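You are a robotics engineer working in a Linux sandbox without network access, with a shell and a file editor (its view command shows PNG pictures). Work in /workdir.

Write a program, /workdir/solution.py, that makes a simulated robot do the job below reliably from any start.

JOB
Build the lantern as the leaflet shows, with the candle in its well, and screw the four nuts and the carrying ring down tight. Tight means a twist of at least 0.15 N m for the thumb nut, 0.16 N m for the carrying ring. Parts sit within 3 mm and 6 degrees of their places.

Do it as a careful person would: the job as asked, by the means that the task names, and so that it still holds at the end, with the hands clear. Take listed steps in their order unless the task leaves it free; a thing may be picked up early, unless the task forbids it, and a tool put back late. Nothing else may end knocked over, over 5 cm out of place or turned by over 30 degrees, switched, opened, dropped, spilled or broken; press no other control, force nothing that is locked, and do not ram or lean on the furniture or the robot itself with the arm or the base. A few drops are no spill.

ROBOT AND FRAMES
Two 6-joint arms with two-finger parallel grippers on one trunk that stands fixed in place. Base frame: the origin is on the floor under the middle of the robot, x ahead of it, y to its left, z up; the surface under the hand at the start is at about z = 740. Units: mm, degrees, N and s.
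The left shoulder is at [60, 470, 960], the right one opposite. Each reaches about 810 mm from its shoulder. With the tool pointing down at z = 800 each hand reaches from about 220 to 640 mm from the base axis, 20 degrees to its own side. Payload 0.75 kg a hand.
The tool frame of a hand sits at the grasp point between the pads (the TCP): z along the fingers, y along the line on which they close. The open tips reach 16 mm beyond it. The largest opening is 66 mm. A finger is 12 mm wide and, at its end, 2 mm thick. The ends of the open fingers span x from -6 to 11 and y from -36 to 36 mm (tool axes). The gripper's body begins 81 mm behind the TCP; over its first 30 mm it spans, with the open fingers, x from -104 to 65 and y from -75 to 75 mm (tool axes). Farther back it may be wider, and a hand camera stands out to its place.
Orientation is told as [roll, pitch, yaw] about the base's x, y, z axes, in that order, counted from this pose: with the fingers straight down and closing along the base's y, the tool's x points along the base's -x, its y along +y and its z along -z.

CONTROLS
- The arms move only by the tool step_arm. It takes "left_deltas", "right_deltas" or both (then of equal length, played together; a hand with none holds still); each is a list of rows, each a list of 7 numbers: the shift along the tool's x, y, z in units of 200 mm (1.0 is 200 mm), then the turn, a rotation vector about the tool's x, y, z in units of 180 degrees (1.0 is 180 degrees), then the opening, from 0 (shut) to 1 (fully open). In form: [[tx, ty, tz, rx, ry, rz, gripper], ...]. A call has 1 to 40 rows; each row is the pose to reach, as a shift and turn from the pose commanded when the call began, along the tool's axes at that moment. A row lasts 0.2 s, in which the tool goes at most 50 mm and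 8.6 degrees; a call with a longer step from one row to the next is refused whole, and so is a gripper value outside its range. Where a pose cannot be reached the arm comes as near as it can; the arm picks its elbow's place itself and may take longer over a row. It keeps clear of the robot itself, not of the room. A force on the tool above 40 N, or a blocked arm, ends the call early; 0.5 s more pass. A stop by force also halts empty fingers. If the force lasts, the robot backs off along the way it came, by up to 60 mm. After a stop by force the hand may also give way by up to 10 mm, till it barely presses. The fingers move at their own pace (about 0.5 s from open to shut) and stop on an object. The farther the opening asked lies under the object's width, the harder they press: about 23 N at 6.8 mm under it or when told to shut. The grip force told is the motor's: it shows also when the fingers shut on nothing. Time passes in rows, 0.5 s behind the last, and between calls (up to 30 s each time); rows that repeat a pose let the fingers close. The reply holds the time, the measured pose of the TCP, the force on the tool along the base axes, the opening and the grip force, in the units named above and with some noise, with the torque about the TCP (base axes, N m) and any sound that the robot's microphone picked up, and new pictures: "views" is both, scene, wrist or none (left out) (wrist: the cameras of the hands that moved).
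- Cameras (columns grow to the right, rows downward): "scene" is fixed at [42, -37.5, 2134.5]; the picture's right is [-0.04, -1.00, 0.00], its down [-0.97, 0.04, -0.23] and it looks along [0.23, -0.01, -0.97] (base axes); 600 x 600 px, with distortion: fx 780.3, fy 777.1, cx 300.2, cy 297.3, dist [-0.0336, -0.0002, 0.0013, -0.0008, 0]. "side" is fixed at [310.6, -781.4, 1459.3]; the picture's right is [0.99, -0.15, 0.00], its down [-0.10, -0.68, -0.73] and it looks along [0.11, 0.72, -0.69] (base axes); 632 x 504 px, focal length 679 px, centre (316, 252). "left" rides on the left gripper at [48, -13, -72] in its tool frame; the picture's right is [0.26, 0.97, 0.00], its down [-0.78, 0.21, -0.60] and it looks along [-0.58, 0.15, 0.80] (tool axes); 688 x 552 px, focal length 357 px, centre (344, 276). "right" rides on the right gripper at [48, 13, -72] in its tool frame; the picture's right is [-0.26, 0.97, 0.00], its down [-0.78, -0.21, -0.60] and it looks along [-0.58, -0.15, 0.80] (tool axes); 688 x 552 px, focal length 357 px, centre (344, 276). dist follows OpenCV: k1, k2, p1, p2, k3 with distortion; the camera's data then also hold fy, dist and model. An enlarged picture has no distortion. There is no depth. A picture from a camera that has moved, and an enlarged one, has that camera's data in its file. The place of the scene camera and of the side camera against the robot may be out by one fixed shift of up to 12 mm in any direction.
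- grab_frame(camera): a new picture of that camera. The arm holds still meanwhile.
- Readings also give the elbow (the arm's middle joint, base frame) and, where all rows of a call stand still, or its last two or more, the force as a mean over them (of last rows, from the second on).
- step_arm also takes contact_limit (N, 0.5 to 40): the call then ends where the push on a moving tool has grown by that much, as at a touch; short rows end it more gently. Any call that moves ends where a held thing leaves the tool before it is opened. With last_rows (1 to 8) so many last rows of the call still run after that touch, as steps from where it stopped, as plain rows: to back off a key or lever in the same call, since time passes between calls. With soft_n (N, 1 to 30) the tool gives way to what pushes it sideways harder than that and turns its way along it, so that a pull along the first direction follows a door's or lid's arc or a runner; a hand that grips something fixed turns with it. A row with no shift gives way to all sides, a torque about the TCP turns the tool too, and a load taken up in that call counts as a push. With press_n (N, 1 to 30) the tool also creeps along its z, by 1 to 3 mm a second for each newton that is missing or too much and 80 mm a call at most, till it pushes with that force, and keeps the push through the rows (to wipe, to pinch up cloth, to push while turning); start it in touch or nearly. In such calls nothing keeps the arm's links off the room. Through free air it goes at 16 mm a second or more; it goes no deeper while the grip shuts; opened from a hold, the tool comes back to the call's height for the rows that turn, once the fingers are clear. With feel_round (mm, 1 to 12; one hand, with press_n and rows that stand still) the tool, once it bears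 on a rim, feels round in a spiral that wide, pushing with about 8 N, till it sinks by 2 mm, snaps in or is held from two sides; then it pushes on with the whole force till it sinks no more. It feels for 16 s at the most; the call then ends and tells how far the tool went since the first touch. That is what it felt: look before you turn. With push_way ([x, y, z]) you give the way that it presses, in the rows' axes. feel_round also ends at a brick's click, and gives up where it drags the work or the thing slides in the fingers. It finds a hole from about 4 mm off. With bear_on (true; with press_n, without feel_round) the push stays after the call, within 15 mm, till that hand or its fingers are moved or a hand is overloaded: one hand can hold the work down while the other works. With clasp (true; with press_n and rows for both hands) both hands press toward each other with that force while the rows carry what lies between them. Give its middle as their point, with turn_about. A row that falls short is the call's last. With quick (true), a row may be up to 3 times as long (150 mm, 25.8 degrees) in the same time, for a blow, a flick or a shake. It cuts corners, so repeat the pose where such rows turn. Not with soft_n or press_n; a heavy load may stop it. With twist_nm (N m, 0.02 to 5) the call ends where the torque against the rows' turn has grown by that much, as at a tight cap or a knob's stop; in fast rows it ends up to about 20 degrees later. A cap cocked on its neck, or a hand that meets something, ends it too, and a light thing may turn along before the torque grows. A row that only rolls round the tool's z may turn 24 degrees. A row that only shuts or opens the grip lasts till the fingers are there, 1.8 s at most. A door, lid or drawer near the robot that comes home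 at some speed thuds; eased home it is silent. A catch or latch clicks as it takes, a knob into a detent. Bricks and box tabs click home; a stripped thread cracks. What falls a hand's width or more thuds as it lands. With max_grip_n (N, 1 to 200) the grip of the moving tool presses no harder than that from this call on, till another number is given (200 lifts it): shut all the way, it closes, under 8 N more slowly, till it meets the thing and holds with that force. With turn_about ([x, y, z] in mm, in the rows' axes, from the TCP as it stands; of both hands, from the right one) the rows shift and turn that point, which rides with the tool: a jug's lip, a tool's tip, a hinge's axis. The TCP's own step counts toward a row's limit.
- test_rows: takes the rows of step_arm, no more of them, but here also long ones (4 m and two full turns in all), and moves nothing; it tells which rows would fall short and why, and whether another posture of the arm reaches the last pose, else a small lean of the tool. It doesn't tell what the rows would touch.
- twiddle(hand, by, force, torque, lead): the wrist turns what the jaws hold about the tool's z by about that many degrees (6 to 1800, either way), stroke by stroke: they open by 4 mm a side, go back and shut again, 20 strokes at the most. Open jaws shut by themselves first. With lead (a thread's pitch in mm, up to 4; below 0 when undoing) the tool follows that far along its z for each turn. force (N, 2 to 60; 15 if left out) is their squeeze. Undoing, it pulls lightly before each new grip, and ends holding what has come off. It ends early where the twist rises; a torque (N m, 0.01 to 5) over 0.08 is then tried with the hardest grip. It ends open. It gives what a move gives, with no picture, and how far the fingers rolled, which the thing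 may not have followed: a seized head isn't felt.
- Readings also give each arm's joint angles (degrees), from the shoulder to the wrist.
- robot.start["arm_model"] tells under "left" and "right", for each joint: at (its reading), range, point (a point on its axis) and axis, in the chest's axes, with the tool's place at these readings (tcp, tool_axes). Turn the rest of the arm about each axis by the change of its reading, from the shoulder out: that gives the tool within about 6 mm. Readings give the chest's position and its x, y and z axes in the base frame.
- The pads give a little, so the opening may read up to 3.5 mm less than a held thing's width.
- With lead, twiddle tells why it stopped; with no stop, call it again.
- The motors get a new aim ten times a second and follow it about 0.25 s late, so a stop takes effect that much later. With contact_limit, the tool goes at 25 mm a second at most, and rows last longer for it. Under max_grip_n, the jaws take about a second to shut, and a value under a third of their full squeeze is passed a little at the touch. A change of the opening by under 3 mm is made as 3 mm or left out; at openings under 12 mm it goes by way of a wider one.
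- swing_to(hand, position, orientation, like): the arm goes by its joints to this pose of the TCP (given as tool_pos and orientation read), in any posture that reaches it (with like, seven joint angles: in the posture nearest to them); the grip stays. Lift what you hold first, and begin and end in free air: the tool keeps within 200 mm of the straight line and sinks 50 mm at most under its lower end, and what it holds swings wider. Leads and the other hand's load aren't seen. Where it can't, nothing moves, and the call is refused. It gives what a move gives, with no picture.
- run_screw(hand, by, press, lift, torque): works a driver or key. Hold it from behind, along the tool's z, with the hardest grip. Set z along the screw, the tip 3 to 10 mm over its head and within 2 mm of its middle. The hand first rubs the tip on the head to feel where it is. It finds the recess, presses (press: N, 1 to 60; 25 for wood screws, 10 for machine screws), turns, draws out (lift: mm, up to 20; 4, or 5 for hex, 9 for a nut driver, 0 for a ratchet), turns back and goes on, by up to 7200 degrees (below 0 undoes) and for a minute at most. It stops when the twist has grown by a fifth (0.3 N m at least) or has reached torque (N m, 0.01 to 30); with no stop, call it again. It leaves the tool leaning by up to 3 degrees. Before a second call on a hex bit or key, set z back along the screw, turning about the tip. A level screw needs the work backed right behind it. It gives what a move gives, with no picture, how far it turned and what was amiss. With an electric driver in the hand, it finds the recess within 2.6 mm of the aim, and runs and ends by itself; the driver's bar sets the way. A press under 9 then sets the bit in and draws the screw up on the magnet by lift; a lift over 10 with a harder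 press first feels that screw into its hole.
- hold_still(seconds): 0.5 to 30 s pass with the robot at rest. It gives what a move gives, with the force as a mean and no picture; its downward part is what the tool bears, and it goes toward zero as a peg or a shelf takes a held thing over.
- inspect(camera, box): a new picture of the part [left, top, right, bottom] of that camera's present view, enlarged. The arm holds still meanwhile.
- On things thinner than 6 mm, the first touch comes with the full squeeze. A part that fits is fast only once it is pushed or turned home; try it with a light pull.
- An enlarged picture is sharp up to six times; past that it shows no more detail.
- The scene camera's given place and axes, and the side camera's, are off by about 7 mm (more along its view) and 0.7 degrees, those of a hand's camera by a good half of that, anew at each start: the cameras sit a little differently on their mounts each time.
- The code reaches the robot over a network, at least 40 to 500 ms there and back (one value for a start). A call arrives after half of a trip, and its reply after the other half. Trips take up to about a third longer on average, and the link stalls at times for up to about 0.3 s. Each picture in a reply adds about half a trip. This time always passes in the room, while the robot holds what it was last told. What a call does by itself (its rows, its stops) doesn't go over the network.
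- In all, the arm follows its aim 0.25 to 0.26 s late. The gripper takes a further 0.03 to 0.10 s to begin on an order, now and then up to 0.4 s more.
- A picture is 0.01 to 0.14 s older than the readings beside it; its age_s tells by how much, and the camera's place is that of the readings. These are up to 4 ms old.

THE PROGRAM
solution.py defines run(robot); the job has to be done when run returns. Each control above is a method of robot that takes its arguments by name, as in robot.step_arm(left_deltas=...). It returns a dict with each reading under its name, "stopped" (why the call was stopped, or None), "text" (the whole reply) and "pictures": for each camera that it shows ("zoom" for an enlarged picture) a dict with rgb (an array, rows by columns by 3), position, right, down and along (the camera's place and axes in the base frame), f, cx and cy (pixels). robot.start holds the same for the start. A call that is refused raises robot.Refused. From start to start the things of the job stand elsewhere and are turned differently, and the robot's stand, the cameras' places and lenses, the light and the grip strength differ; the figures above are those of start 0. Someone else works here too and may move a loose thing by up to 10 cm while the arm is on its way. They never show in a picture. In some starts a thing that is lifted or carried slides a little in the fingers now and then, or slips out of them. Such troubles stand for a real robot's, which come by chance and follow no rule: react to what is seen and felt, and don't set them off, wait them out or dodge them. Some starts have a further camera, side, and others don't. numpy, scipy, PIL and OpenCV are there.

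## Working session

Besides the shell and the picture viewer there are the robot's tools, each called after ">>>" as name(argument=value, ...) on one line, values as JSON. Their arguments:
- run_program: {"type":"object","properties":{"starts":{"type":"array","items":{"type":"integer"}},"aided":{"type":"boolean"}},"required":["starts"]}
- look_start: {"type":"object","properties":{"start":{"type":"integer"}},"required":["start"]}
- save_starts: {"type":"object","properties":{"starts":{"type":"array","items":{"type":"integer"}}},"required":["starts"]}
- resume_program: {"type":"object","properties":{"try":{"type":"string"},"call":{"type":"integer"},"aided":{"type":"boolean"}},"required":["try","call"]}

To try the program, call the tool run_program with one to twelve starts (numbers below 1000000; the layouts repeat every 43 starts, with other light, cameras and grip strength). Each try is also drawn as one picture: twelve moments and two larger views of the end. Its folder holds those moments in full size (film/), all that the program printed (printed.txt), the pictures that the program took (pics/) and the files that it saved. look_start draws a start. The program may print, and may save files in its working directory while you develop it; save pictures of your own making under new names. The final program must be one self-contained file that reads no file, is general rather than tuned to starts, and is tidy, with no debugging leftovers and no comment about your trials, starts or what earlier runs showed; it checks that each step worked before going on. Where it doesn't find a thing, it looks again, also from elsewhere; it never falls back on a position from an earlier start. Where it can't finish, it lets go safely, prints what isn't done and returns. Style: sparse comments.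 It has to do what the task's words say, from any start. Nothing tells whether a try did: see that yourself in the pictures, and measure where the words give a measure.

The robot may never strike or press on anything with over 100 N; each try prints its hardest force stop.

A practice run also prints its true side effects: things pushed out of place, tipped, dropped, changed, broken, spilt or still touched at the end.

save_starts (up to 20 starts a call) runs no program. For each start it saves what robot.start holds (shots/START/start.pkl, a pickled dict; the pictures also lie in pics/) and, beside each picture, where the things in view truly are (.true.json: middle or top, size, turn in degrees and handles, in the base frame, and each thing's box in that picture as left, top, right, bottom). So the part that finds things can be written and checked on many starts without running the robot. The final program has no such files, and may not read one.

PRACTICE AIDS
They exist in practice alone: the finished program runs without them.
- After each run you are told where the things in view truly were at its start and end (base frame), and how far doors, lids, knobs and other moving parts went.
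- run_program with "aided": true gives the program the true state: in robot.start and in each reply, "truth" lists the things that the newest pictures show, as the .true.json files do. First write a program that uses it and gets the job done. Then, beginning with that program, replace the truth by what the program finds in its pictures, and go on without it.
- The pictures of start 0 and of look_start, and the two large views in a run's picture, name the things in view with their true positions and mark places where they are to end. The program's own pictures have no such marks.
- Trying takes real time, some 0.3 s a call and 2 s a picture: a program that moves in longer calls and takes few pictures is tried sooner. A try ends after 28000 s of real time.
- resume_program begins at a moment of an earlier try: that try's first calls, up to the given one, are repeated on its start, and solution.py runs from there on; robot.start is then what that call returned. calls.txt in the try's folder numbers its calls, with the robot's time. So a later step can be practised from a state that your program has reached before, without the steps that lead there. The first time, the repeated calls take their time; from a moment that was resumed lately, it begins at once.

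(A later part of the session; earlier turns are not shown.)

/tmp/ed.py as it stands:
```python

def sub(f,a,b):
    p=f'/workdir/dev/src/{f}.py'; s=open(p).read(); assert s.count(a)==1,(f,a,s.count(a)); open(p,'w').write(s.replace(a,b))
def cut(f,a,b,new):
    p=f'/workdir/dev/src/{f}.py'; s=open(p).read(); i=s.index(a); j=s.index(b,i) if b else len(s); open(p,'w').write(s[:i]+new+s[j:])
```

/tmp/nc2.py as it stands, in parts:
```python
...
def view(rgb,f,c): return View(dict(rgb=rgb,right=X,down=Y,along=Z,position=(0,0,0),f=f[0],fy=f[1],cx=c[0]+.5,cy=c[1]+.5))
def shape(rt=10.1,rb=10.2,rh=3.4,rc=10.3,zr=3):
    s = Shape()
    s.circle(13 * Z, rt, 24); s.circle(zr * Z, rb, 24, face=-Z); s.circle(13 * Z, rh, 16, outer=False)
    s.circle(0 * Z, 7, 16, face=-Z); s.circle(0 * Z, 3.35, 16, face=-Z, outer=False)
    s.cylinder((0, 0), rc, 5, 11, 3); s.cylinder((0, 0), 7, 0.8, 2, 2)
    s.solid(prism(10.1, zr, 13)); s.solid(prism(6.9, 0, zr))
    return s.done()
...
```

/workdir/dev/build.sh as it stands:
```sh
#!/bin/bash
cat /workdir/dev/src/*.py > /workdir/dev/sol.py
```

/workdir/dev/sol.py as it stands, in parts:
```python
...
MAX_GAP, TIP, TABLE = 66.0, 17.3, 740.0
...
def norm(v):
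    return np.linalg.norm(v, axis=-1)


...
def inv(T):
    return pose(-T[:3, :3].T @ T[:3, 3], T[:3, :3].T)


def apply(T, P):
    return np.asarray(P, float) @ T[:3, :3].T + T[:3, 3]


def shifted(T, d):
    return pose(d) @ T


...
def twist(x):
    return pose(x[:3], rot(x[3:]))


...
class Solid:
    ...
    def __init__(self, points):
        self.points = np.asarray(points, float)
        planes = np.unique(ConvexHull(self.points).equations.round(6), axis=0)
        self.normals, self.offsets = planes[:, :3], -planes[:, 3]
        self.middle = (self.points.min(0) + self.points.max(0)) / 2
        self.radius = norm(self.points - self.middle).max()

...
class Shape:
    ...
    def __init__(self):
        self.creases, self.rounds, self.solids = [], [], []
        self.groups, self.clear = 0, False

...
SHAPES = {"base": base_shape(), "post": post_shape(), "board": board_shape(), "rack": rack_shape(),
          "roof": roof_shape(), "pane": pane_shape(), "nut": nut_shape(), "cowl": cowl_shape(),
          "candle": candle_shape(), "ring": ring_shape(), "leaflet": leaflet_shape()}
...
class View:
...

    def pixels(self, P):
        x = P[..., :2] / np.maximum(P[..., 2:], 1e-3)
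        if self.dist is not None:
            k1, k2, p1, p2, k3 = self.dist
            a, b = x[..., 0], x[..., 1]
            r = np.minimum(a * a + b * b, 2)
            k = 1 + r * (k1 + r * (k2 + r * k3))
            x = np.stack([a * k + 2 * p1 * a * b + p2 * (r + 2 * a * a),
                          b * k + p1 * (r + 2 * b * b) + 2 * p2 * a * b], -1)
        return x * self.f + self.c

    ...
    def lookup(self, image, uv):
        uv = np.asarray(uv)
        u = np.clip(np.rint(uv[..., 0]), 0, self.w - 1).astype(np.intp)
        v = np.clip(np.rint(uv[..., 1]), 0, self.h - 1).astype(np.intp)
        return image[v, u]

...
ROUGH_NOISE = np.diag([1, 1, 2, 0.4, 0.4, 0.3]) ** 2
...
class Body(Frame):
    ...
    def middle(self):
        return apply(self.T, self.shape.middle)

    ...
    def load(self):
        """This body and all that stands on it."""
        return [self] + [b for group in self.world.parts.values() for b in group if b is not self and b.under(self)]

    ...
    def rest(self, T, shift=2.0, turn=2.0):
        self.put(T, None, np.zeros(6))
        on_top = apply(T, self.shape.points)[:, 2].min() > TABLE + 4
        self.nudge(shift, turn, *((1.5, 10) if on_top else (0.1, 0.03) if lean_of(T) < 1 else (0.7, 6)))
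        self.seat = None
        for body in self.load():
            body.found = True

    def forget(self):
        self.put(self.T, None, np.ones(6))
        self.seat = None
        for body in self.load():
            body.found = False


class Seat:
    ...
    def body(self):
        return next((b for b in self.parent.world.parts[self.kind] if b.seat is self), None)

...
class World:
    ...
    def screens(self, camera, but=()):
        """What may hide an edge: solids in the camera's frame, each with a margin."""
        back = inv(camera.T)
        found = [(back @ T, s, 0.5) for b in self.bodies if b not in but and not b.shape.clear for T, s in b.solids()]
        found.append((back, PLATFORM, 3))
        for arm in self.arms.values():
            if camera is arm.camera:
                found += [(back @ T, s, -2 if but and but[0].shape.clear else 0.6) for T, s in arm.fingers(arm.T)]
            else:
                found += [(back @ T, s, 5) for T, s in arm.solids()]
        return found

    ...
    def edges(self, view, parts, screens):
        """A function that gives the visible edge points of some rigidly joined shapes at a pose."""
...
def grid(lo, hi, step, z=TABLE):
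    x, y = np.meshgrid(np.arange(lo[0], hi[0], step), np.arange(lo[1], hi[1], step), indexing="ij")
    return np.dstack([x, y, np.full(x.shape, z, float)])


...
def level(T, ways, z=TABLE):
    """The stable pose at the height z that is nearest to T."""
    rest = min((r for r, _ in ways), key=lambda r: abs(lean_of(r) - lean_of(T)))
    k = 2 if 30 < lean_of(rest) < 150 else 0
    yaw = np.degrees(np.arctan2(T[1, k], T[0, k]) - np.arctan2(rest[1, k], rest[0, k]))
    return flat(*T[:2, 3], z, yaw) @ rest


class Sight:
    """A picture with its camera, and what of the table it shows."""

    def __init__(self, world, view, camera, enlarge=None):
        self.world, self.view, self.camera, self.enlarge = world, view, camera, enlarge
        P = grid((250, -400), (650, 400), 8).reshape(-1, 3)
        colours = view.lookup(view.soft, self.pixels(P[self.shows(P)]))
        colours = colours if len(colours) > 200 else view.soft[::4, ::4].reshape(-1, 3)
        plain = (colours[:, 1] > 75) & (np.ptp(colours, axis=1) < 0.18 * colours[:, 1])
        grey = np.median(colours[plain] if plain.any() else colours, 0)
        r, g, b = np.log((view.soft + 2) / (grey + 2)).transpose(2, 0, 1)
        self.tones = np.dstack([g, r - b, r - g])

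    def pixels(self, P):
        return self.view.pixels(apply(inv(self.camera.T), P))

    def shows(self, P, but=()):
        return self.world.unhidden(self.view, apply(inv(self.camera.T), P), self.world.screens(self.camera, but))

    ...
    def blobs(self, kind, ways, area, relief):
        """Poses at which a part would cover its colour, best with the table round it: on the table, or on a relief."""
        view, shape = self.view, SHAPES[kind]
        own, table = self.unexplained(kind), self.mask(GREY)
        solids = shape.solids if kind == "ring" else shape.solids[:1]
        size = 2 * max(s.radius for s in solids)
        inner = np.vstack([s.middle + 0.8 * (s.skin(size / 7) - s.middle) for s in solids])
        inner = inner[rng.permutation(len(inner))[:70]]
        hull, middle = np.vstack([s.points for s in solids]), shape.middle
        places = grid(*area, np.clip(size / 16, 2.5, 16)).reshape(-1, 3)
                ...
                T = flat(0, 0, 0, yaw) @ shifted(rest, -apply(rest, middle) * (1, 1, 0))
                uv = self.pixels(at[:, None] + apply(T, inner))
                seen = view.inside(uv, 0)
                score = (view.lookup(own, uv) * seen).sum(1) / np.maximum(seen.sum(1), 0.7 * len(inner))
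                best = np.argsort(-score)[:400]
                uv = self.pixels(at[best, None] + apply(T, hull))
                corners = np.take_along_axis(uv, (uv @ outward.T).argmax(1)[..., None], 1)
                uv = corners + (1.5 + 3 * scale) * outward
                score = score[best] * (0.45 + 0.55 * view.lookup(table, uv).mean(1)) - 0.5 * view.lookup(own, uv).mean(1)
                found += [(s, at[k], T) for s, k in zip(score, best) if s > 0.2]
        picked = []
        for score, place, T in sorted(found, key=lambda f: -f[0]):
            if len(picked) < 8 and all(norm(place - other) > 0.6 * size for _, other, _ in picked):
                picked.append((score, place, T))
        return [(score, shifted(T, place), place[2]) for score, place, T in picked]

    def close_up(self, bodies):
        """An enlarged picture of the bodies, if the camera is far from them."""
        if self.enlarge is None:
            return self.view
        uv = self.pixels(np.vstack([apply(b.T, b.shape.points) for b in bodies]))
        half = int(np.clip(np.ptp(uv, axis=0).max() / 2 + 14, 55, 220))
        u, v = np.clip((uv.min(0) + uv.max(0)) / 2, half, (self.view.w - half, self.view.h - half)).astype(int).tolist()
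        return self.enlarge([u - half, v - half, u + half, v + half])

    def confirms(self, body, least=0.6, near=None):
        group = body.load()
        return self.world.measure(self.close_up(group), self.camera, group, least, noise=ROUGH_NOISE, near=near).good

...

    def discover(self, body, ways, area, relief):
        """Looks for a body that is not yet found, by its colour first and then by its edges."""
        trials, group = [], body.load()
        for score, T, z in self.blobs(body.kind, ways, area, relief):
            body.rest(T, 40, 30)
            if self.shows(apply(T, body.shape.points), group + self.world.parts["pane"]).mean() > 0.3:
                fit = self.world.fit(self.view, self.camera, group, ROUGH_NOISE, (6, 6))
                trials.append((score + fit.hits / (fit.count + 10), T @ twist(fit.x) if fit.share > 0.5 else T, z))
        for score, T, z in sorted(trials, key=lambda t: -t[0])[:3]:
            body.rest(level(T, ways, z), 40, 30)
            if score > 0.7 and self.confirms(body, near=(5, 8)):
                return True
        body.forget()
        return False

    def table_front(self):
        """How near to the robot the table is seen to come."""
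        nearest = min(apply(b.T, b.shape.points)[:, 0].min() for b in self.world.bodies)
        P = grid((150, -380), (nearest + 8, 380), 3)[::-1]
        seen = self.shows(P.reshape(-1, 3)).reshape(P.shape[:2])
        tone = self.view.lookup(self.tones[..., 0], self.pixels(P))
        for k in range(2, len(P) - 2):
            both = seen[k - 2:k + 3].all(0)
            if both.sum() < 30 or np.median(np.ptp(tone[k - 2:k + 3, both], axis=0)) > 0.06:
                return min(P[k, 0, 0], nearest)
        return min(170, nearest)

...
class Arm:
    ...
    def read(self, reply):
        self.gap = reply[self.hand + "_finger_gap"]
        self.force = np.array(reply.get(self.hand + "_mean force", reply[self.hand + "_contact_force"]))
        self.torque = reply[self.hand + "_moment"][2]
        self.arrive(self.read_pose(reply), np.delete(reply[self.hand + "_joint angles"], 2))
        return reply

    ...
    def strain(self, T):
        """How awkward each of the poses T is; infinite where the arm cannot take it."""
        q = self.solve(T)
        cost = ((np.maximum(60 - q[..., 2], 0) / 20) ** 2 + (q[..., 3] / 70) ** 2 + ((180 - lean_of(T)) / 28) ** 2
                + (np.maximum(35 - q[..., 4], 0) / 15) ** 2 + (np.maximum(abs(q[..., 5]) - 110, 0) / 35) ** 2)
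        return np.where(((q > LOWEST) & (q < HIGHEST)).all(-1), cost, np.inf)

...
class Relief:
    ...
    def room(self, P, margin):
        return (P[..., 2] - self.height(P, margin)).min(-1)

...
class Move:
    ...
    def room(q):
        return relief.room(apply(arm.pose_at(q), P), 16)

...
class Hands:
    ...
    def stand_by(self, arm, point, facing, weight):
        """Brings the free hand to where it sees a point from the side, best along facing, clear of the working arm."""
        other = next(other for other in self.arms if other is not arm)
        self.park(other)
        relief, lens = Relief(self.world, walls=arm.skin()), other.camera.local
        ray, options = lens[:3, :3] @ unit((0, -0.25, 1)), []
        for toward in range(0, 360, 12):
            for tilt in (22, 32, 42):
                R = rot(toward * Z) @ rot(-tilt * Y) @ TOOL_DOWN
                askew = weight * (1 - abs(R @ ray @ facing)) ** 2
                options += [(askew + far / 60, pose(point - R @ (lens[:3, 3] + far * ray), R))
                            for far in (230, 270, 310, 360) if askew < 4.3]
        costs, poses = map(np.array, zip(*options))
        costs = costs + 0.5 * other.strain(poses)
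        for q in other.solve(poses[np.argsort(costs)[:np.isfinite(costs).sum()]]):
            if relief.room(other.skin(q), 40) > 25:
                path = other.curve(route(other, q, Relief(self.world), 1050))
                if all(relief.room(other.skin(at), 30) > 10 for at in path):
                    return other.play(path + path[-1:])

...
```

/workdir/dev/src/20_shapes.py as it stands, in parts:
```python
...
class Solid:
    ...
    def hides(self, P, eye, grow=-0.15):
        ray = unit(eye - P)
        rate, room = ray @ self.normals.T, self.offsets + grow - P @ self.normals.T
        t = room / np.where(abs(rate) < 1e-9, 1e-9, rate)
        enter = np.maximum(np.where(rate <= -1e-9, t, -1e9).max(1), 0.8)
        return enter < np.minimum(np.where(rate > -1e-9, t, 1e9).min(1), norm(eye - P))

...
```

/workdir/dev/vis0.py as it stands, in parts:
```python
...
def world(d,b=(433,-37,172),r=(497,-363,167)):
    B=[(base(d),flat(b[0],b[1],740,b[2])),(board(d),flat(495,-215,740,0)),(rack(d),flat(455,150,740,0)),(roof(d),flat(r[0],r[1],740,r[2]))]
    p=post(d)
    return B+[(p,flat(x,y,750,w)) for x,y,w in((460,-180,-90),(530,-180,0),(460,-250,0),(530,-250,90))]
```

```bash
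cd /workdir; python3 - <<'E'
exec(open('/tmp/ed.py').read())
sub('40_world','''                found += [(back @ T, s, 5) for T, s in arm.solids()]''','''                found += [(back @ T, s, 1.5 if arm.held in but else 5) for T, s in arm.solids()]''')
sub('70_hands','''        costs = costs + 0.5 * other.strain(poses)
''','''        eyes = poses[:, :3] @ lens[:, 3]
        solids = arm.solids() + [pair for b in self.world.bodies if b is not arm.held and not b.shape.clear for pair in b.solids()]
        hidden = np.any([s.hides(apply(inv(T), eyes), apply(inv(T), point), 2) for T, s in solids], 0)
        costs = costs + 0.5 * other.strain(poses) + 5 * hidden
''')
E
bash dev/build.sh; cat dev/dry.py | head -80; grep -n "stand_by" -A3 runs/033_start1/log.txt | head -40
```

```text
# kinematic dry run of the planning on the saved layouts
import sys; sys.path.insert(0,'/workdir/dev')
from h import *
class Fake:
    def __init__(s,st): s.start=st
def setup(n):
    st,tp=saved(n); job=Job(Fake(st)); w=job.world; r=np.random.default_rng(n)
    for k in('base','rack','board','roof','candle','cowl'):
        w.one(k).rest([T for kk,T,_ in tp if kk==k][0])
    for p,yaw in zip(w.parts['post'],(90,0,0,-90)): pass
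    for p in w.parts['post']:
        T=min([T for k,T,_ in tp if k=='post'],key=lambda T:norm(T[:3,3]-p.p)); p.local=inv(w.one('board').T)@T
    dx,dy=w.one('rack').p[:2]-(455,150); job.front=195+dx
    w.one('leaflet').rest(flat(640+dx,dy+50,TABLE))
    nuts=[T for k,T,_ in tp if k=='nut']
    def free():
        while 1:
            p=np.array([r.uniform(225,340)+dx,r.uniform(-380,300)+dy,TABLE])
            if Relief(w).height(p,34)<TABLE+1: return p
    for b,T in zip(w.parts['nut'],nuts): b.rest(T)
    for b in w.parts['nut'][len(nuts):]: b.rest(flat(*free()))
    w.one('ring').rest(flat(*free(),r.uniform(0,360))@ways_to_rest('ring')[0][0])
    for a in job.arms: a.arrive(forward(a.hand,PARKED),PARKED)
    job.map_table()
    return job
def d(move,T): return f"{move.arm.hand[0]}{move.cost:.0f}/{180-lean_of(T@move.taken):.0f}"
def dry(n):
    job=setup(n); o=[f'{n}:']; t=time.time()
    job.search=lambda *a,**k:None
    job.reach_for=lambda move,body:o.append(f'f-{body.kind}')
    job.close_on=job.lift=lambda *a:None
    job.set_down=lambda arm,body,T: body.rest(T)
    job.insert=lambda arm,body,slot,T: body.put(inv(slot.parent.T)@T,slot.parent,np.ones(6))
    def mb():
        c,way,holds=plan_carry(job.arms,job.base,job.site,Relief(job.world,[job.base]))
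        o.append(f'B{job.site[0,3]:.0f},{job.site[1,3]:.0f},{yaw_of(job.site):.0f} c{c:.0f}'); job.base.rest(way[-1])
    job.move_base=mb
    try:
        job.make_room()
        for kind,seats in job.seats.items():
            k=0
            while any(s.body is None for s in seats):
                k+=1; assert k<9
                body,seat,move=job.choose(kind)
                if move is None: job.ferry(body); continue
                if move.cost>13 and job.ferry(body,seat,move.cost-5): continue
                if move.cost>(17 if kind=='ring' else 7): o.append(kind+':'+d(move,body.T))
                if kind=='pane': o.append(f'z{apply(move.held,PAD)[2]:.0f}+{release(Relief(job.world,[body]),body,move.target@move.held,True)[1]}')
                if kind in("nut","ring"):
                    arm=move.arm; other=[a for a in job.arms if a is not arm][0]
                    q=arm.solve(shifted(move.target,(seat.T[2,3]+seat.entry+12-move.target[2,3])*Z)@move.held); arm.arrive(forward(arm.hand,q),q)
                    got=[]; other.play=lambda path:got.append(path[-1]); t1=time.time()
                    job.stand_by(arm,apply(seat.T,(seat.entry+10)*Z),np.cross(arm.T[:3,1],Z),3)
                    if got:
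                        C=other.pose_at(got[0])@other.camera.local; v=apply(seat.T,(seat.entry+10)*Z)-C[:3,3]
                        o.append(f'w{norm(v):.0f}/{abs(unit(v)@np.cross(arm.T[:3,1],Z)):.1f}')
                    else: o.append('NOWIT-'+kind)
                    arm.arrive(forward(arm.hand,PARKED),PARKED)
                body.put(inv(seat.parent.T)@move.target,seat.parent,np.ones(6)); body.seat=seat
    except Exception as e: o.append(f'FAIL {e!r}')
    print(' '.join(o),f'{time.time()-t:.0f}s',flush=True)
if __name__=='__main__':
    for n in map(int,sys.argv[1:]): dry(n)
700:  > stand_by right   
701-#454 [736] L  28r [146.4, -638.5, 25.7, 38.1, -34.4, 58.1, 64.0] -> t736.2 [214.8, 20.2, 992.7] [-3.3, -43.3, -44.2] F[-0.3, -0.4, 0.4] M[0.09, 0.05, 0.05] gap 64.3 g0.2
702-      ! stops so far: 1, the hardest at 48 N
703-  LOOK r v455 base+:0.90/58 nut:0.76/45 | miss [0.5, 0.6, 22.8, 0.6, -2.0, -0.0] true [340.0, -75.0, 917.0] z910.0 y113 t3 B[293.0, -23.0, 819.0] y-92 t0
--
747:  > stand_by right   
748-#476 [796] L  25r [187.8, -542.0, 53.8, 37.5, -34.2, 58.6, 64.0] -> t781.2 [143.4, 100.7, 979.4] [-4.5, -42.9, -44.3] F[-0.9, -0.7, 2.0] M[0.07, 0.0, 0.04] gap 64.3 g0.1
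749-      ! stops so far: 1, the hardest at 48 N
750-  LOOK r v477 base+:0.83/54 nut:0.89/36 | miss [0.0, -0.2, 17.7, 1.3, -0.0, -0.0] true [245.0, 27.0, 913.0] z905.0 y-176 t6 B[293.0, -25.0, 819.0] y-93 t0
--
855:  > stand_by right   
856-#552 [939] L  28r [172.0, -636.6, 23.3, 37.2, -26.3, 82.5, 64.0] -> t902.0 [190.9, 13.3, 994.6] [-0.7, -33.1, -68.5] F[0.2, -0.6, 2.5] M[0.05, 0.04, -0.01] gap 64.3 g0.0
857-      ! stops so far: 1, the hardest at 48 N
858-  LOOK r v553 base+:0.91/45 nut:0.81/42 | miss [-3.1, -4.0, 19.9, 0.5, -1.0, 0.0] true [234.0, -75.0, 915.0] z909.0 y-107 t0 B[291.0, -26.0, 819.0] y-92 t0
--
904:  > stand_by right   
905-#575 [997] L  24r [-76.2, -573.8, 75.5, 57.4, -19.9, 124.9, 64.0] -> t947.8 [402.6, 162.8, 982.7] [-3.8, -38.3, -113.2] F[0.5, 0.6, 1.3] M[0.02, 0.06, -0.08] gap 64.3 g0.0
906-      ! stops so far: 1, the hardest at 48 N
907-  LOOK r v576 base+:0.73/66 nut:0.78/49 | miss [-1.0, -1.0, 13.0, 0.6, -1.6, 0.0] true [341.0, 23.0, 908.0] z901.0 y20 t1 B[290.0, -27.0, 819.0] y-91 t0
--
1038:  > stand_by right   
1039-#646 [1155] L  26r [145.8, -616.0, -26.3, 31.4, -28.0, 59.8, 64.0] -> t1072.7 [205.2, 36.1, 1044.6] [-1.2, -33.8, -44.5] F[-0.4, 1.8, -0.1] M[0.1, 0.01, 0.0] gap 64.3 g0.1
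1040-      ! stops so far: 1, the hardest at 48 N
1041-  LOOK r v647 roof+:0.94/32 ring:0.87/105 | miss [0.6, 0.1, 17.7, -0.5, -0.2, -0.0] 
```

```bash
cd /workdir; for r in 033_start1 033_start12 033_start21 033_start36 032_start14 032_start38 031_start38; do echo "== $r"; grep -nE "CHAOS|DISCOVER (nut|ring|cowl) True|TROUBLE" runs/$r/log.txt | awk 'NR>6' | cut -c1-150 | head -48; done
```

```text
== 033_start1
354:  CHAOS drop cowl [254. 234. 966.] lean 0.08041205293223283
361:  TROUBLE the cowl is not in the fingers
374:    DISCOVER cowl True [254.0, 234.0, 748.0] cowl:1.00/60
428:  CHAOS drop nut [ 324. -140.  943.] lean 0.41675023954412665
435:  TROUBLE the nut is not in the fingers
533:    DISCOVER nut True [322.0, -137.0, 746.0] nut:0.73/48
548:  CHAOS drop nut [ 350. -194.  935.] lean 0.28303907153384916
555:  TROUBLE the nut is not in the fingers
577:    DISCOVER nut True [351.0, -195.0, 750.0] nut:0.47/36! nut:0.61/46
583:  TROUBLE the nut is not where it was
595:    DISCOVER nut True [351.0, -193.0, 746.0] nut:0.66/76
612:  CHAOS drop nut [ 554. -330.  918.] lean 0.8203076235996768
619:  TROUBLE the nut is not in the fingers
641:    DISCOVER nut True [556.0, -329.0, 747.0] nut:0.42/40! nut:0.63/65
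656:  CHAOS drop nut [ 382. -104.  966.] lean 1.0494954960203826
663:  TROUBLE the nut is not in the fingers
677:    DISCOVER nut True [384.0, -102.0, 747.0] nut:0.72/18
683:    TROUBLE the nut has moved
730:    TROUBLE the nut has moved
778:    TROUBLE the nut is not where it was
798:    DISCOVER nut True [379.0, -104.0, 750.0] nut:0.70/56
805:    TROUBLE the nut is not where it was
817:    DISCOVER nut True [382.0, -97.0, 750.0] nut:0.71/35
824:    TROUBLE the nut is not where it was
840:    DISCOVER nut True [381.0, -104.0, 746.0] nut:0.95/55
887:    TROUBLE the nut has moved
965:  CHAOS drop ring [ 273. -191.  957.] lean 58.856657012105586
972:  TROUBLE the ring is not in the fingers
985:    DISCOVER ring True [223.0, -140.0, 749.0] ring:0.76/130
== 033_start12
241:  TROUBLE the roof does not sit in its place
295:  CHAOS drop cowl [242. 111. 916.] lean 0.5561190740283708
300:  TROUBLE the cowl is not in the fingers
309:    DISCOVER cowl True [241.0, 111.0, 748.0] cowl:1.00/57
348:  CHAOS drop nut [ 268. -141.  938.] lean 0.4759234223720854
353:  TROUBLE the nut is not in the fingers
424:    DISCOVER nut True [268.0, -138.0, 746.0] nut:0.53/74! nut:0.67/76
436:  CHAOS drop nut [ 230. -141.  884.] lean 0.5964485909070959
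441:  TROUBLE the nut is not in the fingers
451:    DISCOVER nut True [229.0, -140.0, 746.0] nut:0.74/35
487:  CHAOS drop nut [524. -20. 916.] lean 0.5932758184687037
492:  TROUBLE the nut is not in the fingers
515:    DISCOVER nut True [523.0, -18.0, 750.0] nut:0.71/62
521:  TROUBLE the nut is not where it was
531:    DISCOVER nut True [525.0, -17.0, 746.0] nut:0.39/72! nut:0.62/77
540:  CHAOS drop nut [455.  19. 922.] lean 3.829846961769516
545:  TROUBLE the nut is not in the fingers
565:    DISCOVER nut True [452.0, -35.0, 746.0] nut:0.95/56
606:    TROUBLE the nut has moved
642:    TROUBLE the nut has moved
693:  CHAOS drop ring [ 305. -152.  954.] lean 59.327142845093285
698:  TROUBLE the ring is not in the fingers
714:    DISCOVER ring True [270.0, -132.0, 748.0] ring:0.72/92
716:    TROUBLE the ring cannot be brought to its place
729:    DISCOVER ring True [261.0, -119.0, 748.0] ring:0.67/27
731:    TROUBLE the ring cannot be brought to its place
744:    DISCOVER ring True [379.0, -55.0, 762.0] ring:0.68/84
746:    TROUBLE the ring cannot be brought to its place
756:    DISCOVER ring True [359.0, -109.0, 762.0] ring:0.62/34
758:    TROUBLE the ring cannot be brought to its place
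781:    DISCOVER ring True [313.0, 10.0, 748.0] ring:0.44/117! ring:0.64/22
783:    TROUBLE the ring cannot be brought to its place
793:    DISCOVER ring True [176.0, -239.0, 885.0] ring:0.64/102
797:  DISCOVER ring True [164.0, -20.0, 748.0] ring:0.53/66! ring:0.72/18
798:  TROUBLE the ring is not where it was
== 033_start21
290:  CHAOS drop cowl [351. 329. 985.] lean 0.5748789217180986
295:  TROUBLE the cowl is not in the fingers
305:    DISCOVER cowl True [353.0, 329.0, 748.0] cowl:1.00/63
343:  CHAOS drop nut [295. -88. 939.] lean 0.24396632478465657
348:  TROUBLE the nut is not in the fingers
403:    DISCOVER nut True [622.0, 88.0, 746.0] nut:1.00/25
413:  CHAOS drop nut [ 384. -158.  933.] lean 1.0047091869969889
418:  TROUBLE the nut is not in the fingers
437:    DISCOVER nut True [385.0, -157.0, 746.0] nut:0.93/54
473:  CHAOS drop nut [502. -29. 914.] lean 1.1509454779734152
478:  TROUBLE the nut is not in the fingers
488:    DISCOVER nut True [501.0, -26.0, 750.0] nut:0.56/77! nut:0.56/77! nut:0.66/77
494:    TROUBLE the nut is not where it was
501:    DISCOVER nut True [501.0, -27.0, 750.0] nut:0.53/62! nut:0.58/77! nut:0.64/77
506:    DISCOVER nut True [503.0, -30.0, 746.0] nut:0.80/49
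507:    TROUBLE the nut is not where it was
594:    TROUBLE the nut was not grasped
656:  CHAOS drop nut [422. 189. 939.] lean 0.6303121848626169
663:  TROUBLE the nut is not in the fingers
687:    DISCOVER nut True [482.0, 92.0, 746.0] nut:0.93/56
733:    TROUBLE the nut is not where it was
791:    DISCOVER nut True [296.0, -87.0, 749.0] nut:0.73/55
798:    TROUBLE the nut is not where it was
814:    DISCOVER nut True [295.0, -87.0, 750.0] nut:0.56/72! nut:0.75/52
821:    TROUBLE the nut is not where it was
841:    DISCOVER nut True [296.0, -87.0, 746.0] nut:0.98/57
936:  CHAOS drop ring [ 438. -180.  943.] lean 57.498920137791146
943:  TROUBLE the ring is not in the fingers
975:    DISCOVER ring True [306.0, 95.0, 762.0] ring:0.73/44
977:    TROUBLE the ring cannot be brought to its place
1003:    DISCOVER ring True [310.0, 94.0, 762.0] ring:0.61/57
1005:    TROUBLE the ring cannot be brought to its place
1031:    DISCOVER ring True [300.0, 95.0, 762.0] ring:0.57/81! ring:0.62/32
1033:    TROUBLE the ring cannot be brought to its place
1055:    DISCOVER ring True [160.0, 25.0, 748.0] ring:0.49/74! ring:0.32/79! ring:0.67/18
1057:    TROUBLE the ring cannot be brought to its place
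== 033_start36
272:  CHAOS drop cowl [286. 252. 997.] lean 0.7346503295141442
277:  TROUBLE the cowl is not in the fingers
286:    DISCOVER cowl True [288.0, 251.0, 748.0] cowl:1.00/50
288:    TROUBLE the cowl cannot be brought to its place
293:    DISCOVER cowl True [288.0, 251.0, 748.0] cowl:0.98/50
295:    TROUBLE the cowl cannot be brought to its place
300:    DISCOVER cowl True [288.0, 251.0, 748.0] cowl:0.98/50
302:    TROUBLE the cowl cannot be brought to its place
307:    DISCOVER cowl True [287.0, 252.0, 748.0] cowl:0.97/62
345:  CHAOS drop nut [289. -55. 970.] lean 1.1260123506900341
351:  TROUBLE the nut is not in the fingers
445:    DISCOVER nut True [367.0, 21.0, 897.0] nut:0.71/41
451:  TROUBLE the nut is not where it was
574:    TROUBLE the nut was not found
697:    TROUBLE the nut was not found
785:    DISCOVER nut True [365.0, 22.0, 897.0] nut:0.71/24
794:  CHAOS drop nut [ 474. -133.  980.] lean 0.9553330854154228
799:  TROUBLE the nut is not in the fingers
808:    DISCOVER nut True [476.0, -133.0, 746.0] nut:0.78/40
858:  CHAOS drop nut [455. -41. 913.] lean 1.3862529736689146
863:  TROUBLE the nut is not in the fingers
879:    DISCOVER nut True [455.0, -38.0, 747.0] nut:0.58/77! nut:0.49/77! nut:0.61/77
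889:  CHAOS drop nut [429.  28. 958.] lean 0.5431935333575643
894:  TROUBLE the nut is not in the fingers
903:    DISCOVER nut True [430.0, 26.0, 746.0] nut:0.74/43
974:    TROUBLE the nut is not where it was
1097:    TROUBLE the nut was not found
1149:    DISCOVER nut True [453.0, -33.0, 763.0] nut:0.66/61
1153:  DISCOVER nut True [457.0, -49.0, 752.0] nut:0.65/40
1154:  TROUBLE the nut is not where it was
1163:    TROUBLE the nut is not where it was
1186:    DISCOVER nut True [455.0, -40.0, 753.0] nut:0.62/50
1197:  TROUBLE the arm was stopped on its way
== 032_start14
255:  TROUBLE the post does not sit in its place
1323:  TROUBLE the nut is not where it was
1447:    TROUBLE the nut was not found
1570:    TROUBLE the nut was not found
1693:    TROUBLE the nut was not found
1816:    TROUBLE the nut was not found
1939:    TROUBLE the nut was not found
2062:    TROUBLE the nut was not found
2185:    TROUBLE the nut was not found
2308:    TROUBLE the nut was not found
== 032_start38
243:  TROUBLE the post does not sit in its place
458:  TROUBLE the roof is not where it was
801:  TROUBLE the arm was stopped on its way
811:    DISCOVER nut True [370.0, -236.0, 746.0] nut:0.36/28! nut:1.00/41
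1327:    TROUBLE the nut cannot be brought to its place
1334:    DISCOVER nut True [368.0, -231.0, 747.0] nut:0.50/28! nut:0.75/57
1355:  TROUBLE the nut is not where it was
1478:    TROUBLE the nut was not found
1601:    TROUBLE the nut was not found
1724:    TROUBLE the nut was not found
1827:    DISCOVER nut True [423.0, -477.0, 750.0] nut:0.79/28
1832:  TROUBLE the nut is not where it was
1913:    DISCOVER nut True [438.0, -486.0, 750.0] nut:0.79/28
1918:  TROUBLE the nut is not where it was
== 031_start38
1318:  TROUBLE the nut is not where it was
1328:  TROUBLE the nut is not where it was
1337:  TROUBLE the nut is not where it was
1346:  TROUBLE the nut is not where it was
1355:  TROUBLE the nut is not where it was
1364:  TROUBLE the nut is not where it was
1373:  TROUBLE the nut is not where it was
1382:  TROUBLE the nut is not where it was
1391:  TROUBLE the nut is not where it was
1399:  DISCOVER nut True [566.0, -125.0, 746.0] nut:0.75/20
1400:  TROUBLE the nut is not where it was
```

```bash
cd /workdir; cat dev/h.py | cut -c1-260; ls runs/033_start12 | grep -v '^v\|^ck'; head -5 runs/033_start12/calls.txt
```

```text
# dev harness
import os
for k in('OMP_NUM_THREADS','OPENBLAS_NUM_THREADS','MKL_NUM_THREADS'): os.environ[k]='1'
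import sys,pickle,json,time; sys.path.insert(0,'/workdir/dev')
from sol import *
import sol
cv2.setNumThreads(1)
np.set_printoptions(precision=2,suppress=True,linewidth=170)
KIND={'lantern base':'base','grooved corner post':'post','lantern pane':'pane','flameless pillar candle':'candle','lantern roof':'roof','copper cowl':'cowl','thumb nut':'nut'}
def true_poses(truth):
    out=[]
    for t in truth:
        k=KIND.get(t['name'])
        if k: out.append((k,flat(*t['centre'][:2],t['foot_top_z'][0],t['yaw']),t))
    return out
def saved(s):
    st=pickle.load(open(f'/workdir/shots/{s}/start.pkl','rb')); truth={}
    for c in st['pictures']:
        for t in json.load(open(f'/workdir/shots/{s}/pics/000_{c}.true.json'))['things']: truth[t['name'],tuple(t['centre'])]=t
    tp=true_poses(truth.values()); c=np.mean([T[:3,3] for k,T,_ in tp if k=='pane'],0)
    return st,tp+[('rack',flat(c[0],c[1],740),0),('board',flat(c[0]+40,c[1]-365,740),0)]
def draw(im,view,cam,b,col=(0,255,0)):
    P=b.shape.outline(apply(inv(b.T),cam.p))[0]; P=apply(inv(cam.T)@b.T,P)
    for u in view.pixels(P[P[:,2]>10]):
        if abs(u).max()<3000: cv2.circle(im,(int(u[0]*8),int(u[1]*8)),5,col,-1,cv2.LINE_AA,3)
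def down(p,yaw=0,tilt=0,toward=0):
    return pose(p,rot(tilt*np.cross(-Z,heading(toward)))@rot((0,0,yaw))@TOOL_DOWN)
def aim_camera(arm,target,dist,toward,slope,v=-0.35):
    """tool pose whose camera sees target at picture height v, from the given direction"""
    ray=heading(toward)*np.cos(np.radians(slope))-Z*np.sin(np.radians(slope))
    best=None
    for roll in range(0,360,15):
        a=arm.camera.local[:3,:3]@unit([0,v,1]); k=np.cross(a,ray); R=rot(ray*roll)@rot(unit(k)*np.degrees(np.arccos(a@ray)))
        T=pose(target-ray*dist-R@arm.camera.local[:3,3],R); q=arm.solve(T)
        if (q<LOWEST).any() or (q>HIGHEST).any(): continue
        c=T[2,2]*100+abs(q[5])*.1
        if best is None or c<best[0]: best=c,T
N=[0]
def overlay(view,fits,name=None,scale=1):
    im=view.rgb[...,::-1].copy(); im=(255*(im/255.)**.75).astype(np.uint8)
    if scale!=1: im=cv2.resize(im,None,fx=scale,fy=scale,interpolation=cv2.INTER_CUBIC)
    for f in fits:
        for (u,v),h in zip(f.uv,f.hit): cv2.circle(im,(int(((u+.5)*scale-.5)*8),int(((v+.5)*scale-.5)*8)),6,((0,255,0) if f.good else (255,200,0)) if h else (0,0,255),-1,cv2.LINE_AA,3)
    cv2.imwrite(name or f'o{N[0]:03d}.png',im); N[0]+=1
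def keep(world,arm,v,tag):
    pickle.dump(dict(rgb=v.rgb,f=v.f,c=v.c,cam=arm.camera.T,tool=arm.T,gap=arm.gap,hand=arm.hand,tag=tag,bodies=[(b.kind,b.T) for b in world.bodies]),open(f'k{N[0]:03d}.pkl','wb')); cv2.imwrite(f'k{N[0]:03d}.png',v.rgb[...,::-1]); N[0]+=1
USUAL=('stops so far','time_s','left_','right_','chest','left joints','right joints')
class Logged:
    h='right'
    def __init__(s,robot):
        s.r=robot; s.start=robot.start; s.Refused=robot.Refused; s.f=open('log.txt','w'); s.n=0; s.t0=time.time()
    def note(s,*a): print(*a,file=s.f,flush=True)
    def __getattr__(s,name):
        def call(**k):
            s.n+=1
            h=s.h='left' if 'left_deltas' in k or k.get('hand')=='left' else 'right' if 'right_deltas' in k else s.h
            rows=k.get(h+'_deltas'); o={a:b for a,b in k.items() if 'deltas' not in a}
            head=f"#{s.n} [{time.time()-s.t0:.0f}] {name.replace('step_arm',h[0].upper())} {o or ''}"
            if rows: head+=f" {len(rows)}r {np.round(np.array(rows[-1])*[200,200,200,180,180,180,66],1).tolist()}"
            try: r=getattr(s.r,name)(**k)
            except Exception as e: s.note(head,'REFUSED',e); raise
            if h+'_tool_pos' in r:
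                head+=f" -> t{r['time_s']} {r[h+'_tool_pos']} {r[h+'_orientation']} F{r.get(h+'_mean force',r[h+'_contact_force'])} M{r[h+'_moment']} gap {r[h+'_finger_gap']} g{r[h+'_grip_force']}"
                ex=[l for l in r['text'].split('\n') if not l.startswith(USUAL)]
                if ex: head+='\n      ! '+' | '.join(ex)
            if name not in('grab_frame','inspect'): s.note(head)
            return r
        return call
def spy(robot,p,w=40,cam='side',name=None):
    c=robot.start['pictures'][cam]; v=View(c); u=v.pixels(apply(inv(v.told),p)); u=np.clip(u,w+1,(v.w-w-1,v.h-w-1))
    r=robot.inspect(camera=cam,box=[int(u[0]-w),int(u[1]-w),int(u[0]+w),int(u[1]+w)])
    cv2.imwrite(name or f'o{N[0]:03d}.png',(255*(r['pictures']['zoom']['rgb'][...,::-1]/255.)**.75).astype(np.uint8)); N[0]+=1
    return r
def go(a,T,z=1030):
    up=lambda T:a.solve(pose([*T[:2,3],max(T[2,3],z)],T[:3,:3]))
    path=a.curve([up(a.T),up(T),a.solve(T)]); return a.play(path+path[-1:])
def err(a,b,target): return untwist(inv(target)@b.T)
def rows(l,g): return [[*map(float,np.array(x,float)/(200,200,200,180,180,180)),g/66] for x in l]
def spy0(robot,p,w=40,cam='side',st=0):
    c=pickle.load(open(f'/workdir/shots/{st}/start.pkl','rb'))['pictures'][cam]; v=View(c); u=v.pixels(apply(inv(v.told),p)); u=np.clip(u,w+1,(v.w-w-1,v.h-w-1))
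    r=robot.inspect(camera=cam,box=[int(u[0]-w),int(u[1]-w),int(u[0]+w),int(u[1]+w)])
    cv2.imwrite(f'o{N[0]:03d}.png',(255*(r['pictures']['zoom']['rgb'][...,::-1]/255.)**.75).astype(np.uint8)); N[0]+=1
    return r
calls.txt
film
film.png
log.txt
pics
printed.txt
solution.py
1 5.3 s step_arm
2 5.3 s grab_frame
3 5.5 s grab_frame
4 6.0 s inspect
5 7.0 s inspect
```

```bash
cd /workdir; python3 - <<'E'
exec(open('/tmp/ed.py').read())
cut('45_find','    def __init__(self, world, view, camera, enlarge=None):','    def pixels(self, P):','''    def __init__(self, world, view, camera, enlarge=None, grey=None):
        self.world, self.view, self.camera, self.enlarge = world, view, camera, enlarge
        self.grey = self.table_colour() if grey is None else grey
        r, g, b = np.log((view.soft + 2) / (self.grey + 2)).transpose(2, 0, 1)
        self.tones = np.dstack([g, r - b, r - g])

    def table_colour(self):
        P = grid((250, -400), (650, 400), 8).reshape(-1, 3)
        colours = self.view.lookup(self.view.soft, self.pixels(P[self.shows(P)]))
        colours = colours if len(colours) > 200 else self.view.soft[::4, ::4].reshape(-1, 3)
        plain = (colours[:, 1] > 75) & (np.ptp(colours, axis=1) < 0.18 * colours[:, 1])
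        return np.median(colours[plain] if plain.any() else colours, 0)

''')
sub('45_find','''        """Poses at which a part would cover its colour, best with the table round it: on the table, or on a relief."""''',
'''        """For each way and turn of a part, the places where it would best cover its colour: on the table, or on a relief."""''')
cut('45_find','''                score = score[best] * (0.45 + 0.55''','    def close_up','''                spill = view.lookup(own, uv).mean(1)
                ground = np.where(at[best, 2] > TABLE + 4, 1 - spill, view.lookup(table, uv).mean(1))
                score = score[best] * (0.45 + 0.55 * ground) - 0.5 * spill
                found.append([(score[k], at[best[k]], T) for k in np.argsort(-score) if score[k] > 0.2])
        return found

''')
cut('45_find','    def discover(self, body, ways, area, relief):','    def table_front','''    def ranked(self, body, blobs, relief, near):
        """Some blobs' poses for a body, fitted to the edges, with their scores and the best first."""
        trials, group = [], body.load()
        for score, place, T in blobs:
            T = shifted(T, place)
            body.rest(T, 40, 30)
            if self.shows(apply(T, body.shape.points), group + self.world.parts["pane"]).mean() > 0.3:
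                fit = self.world.fit(self.view, self.camera, group, ROUGH_NOISE, near)
                T = T @ twist(fit.x) if fit.share > 0.5 else T
                if relief is None or np.mean(relief.room(apply(T, body.shape.skin)[:, None], 0) < -3) < 0.12:
                    trials.append((score + fit.hits / (fit.count + 10), T, place[2]))
        return sorted(trials, key=lambda t: -t[0])

    def identifies(self, body, ways, relief):
        """Tells in which of some ways a body lies, near its estimate."""
        close = Sight(self.world, self.close_up([body]), self.camera, grey=self.grey)
        area = body.middle[:2] + np.outer((-1, 1), 2 * [8 + 0.4 * body.shape.radius])
        blobs = [best[0] for best in close.blobs(body.kind, ways, area, relief) if best]
        for score, T, z in close.ranked(body, blobs, relief, (3, 6))[:1]:
            body.rest(level(T, ways, z), 40, 30)
            if score > 1.1 and close.confirms(body, near=(3, 5)):
                return True
        return False

    def discover(self, body, ways, area, relief):
        """Looks for a body that is not yet found, by its colour first and then by its edges."""
        blobs, apart = [], 1.2 * min(body.shape.radius, 1.6 * body.shape.solids[0].radius)
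        for blob in sorted(sum(self.blobs(body.kind, ways, area, relief), []), key=lambda blob: -blob[0]):
            if len(blobs) < 8 and all(norm(blob[1] - other[1]) > apart for other in blobs):
                blobs.append(blob)
        for score, T, z in self.ranked(body, blobs, relief, (6, 6))[:3]:
            body.rest(level(T, ways, z), 40, 30)
            if score > 0.7 and (self.identifies(body, ways, relief) if len(ways) > 1 else self.confirms(body, near=(5, 8))):
                return True
        body.forget()
        return False

''')
E
bash dev/build.sh; cd dev; python3 -c "
from sol import *
for k,s in SHAPES.items():
    solids = s.solids if k == 'ring' else s.solids[:1]
    print(k, round(0.6*2*max(x.radius for x in solids),1), round(1.2 * min(s.radius, 1.6 * s.solids[0].radius),1), round(1.2*s.solids[0].radius,1))"
```

```text
base 123.0 154.3 123.0
post 74.3 74.3 74.3
board 101.7 103.8 101.7
rack 139.0 139.0 139.0
roof 115.5 122.4 115.5
pane 85.9 85.9 85.9
nut 13.4 14.3 13.4
cowl 33.6 33.6 33.6
candle 45.2 52.5 45.2
ring 16.3 26.1 16.3
leaflet 314.6 314.6 314.6
```

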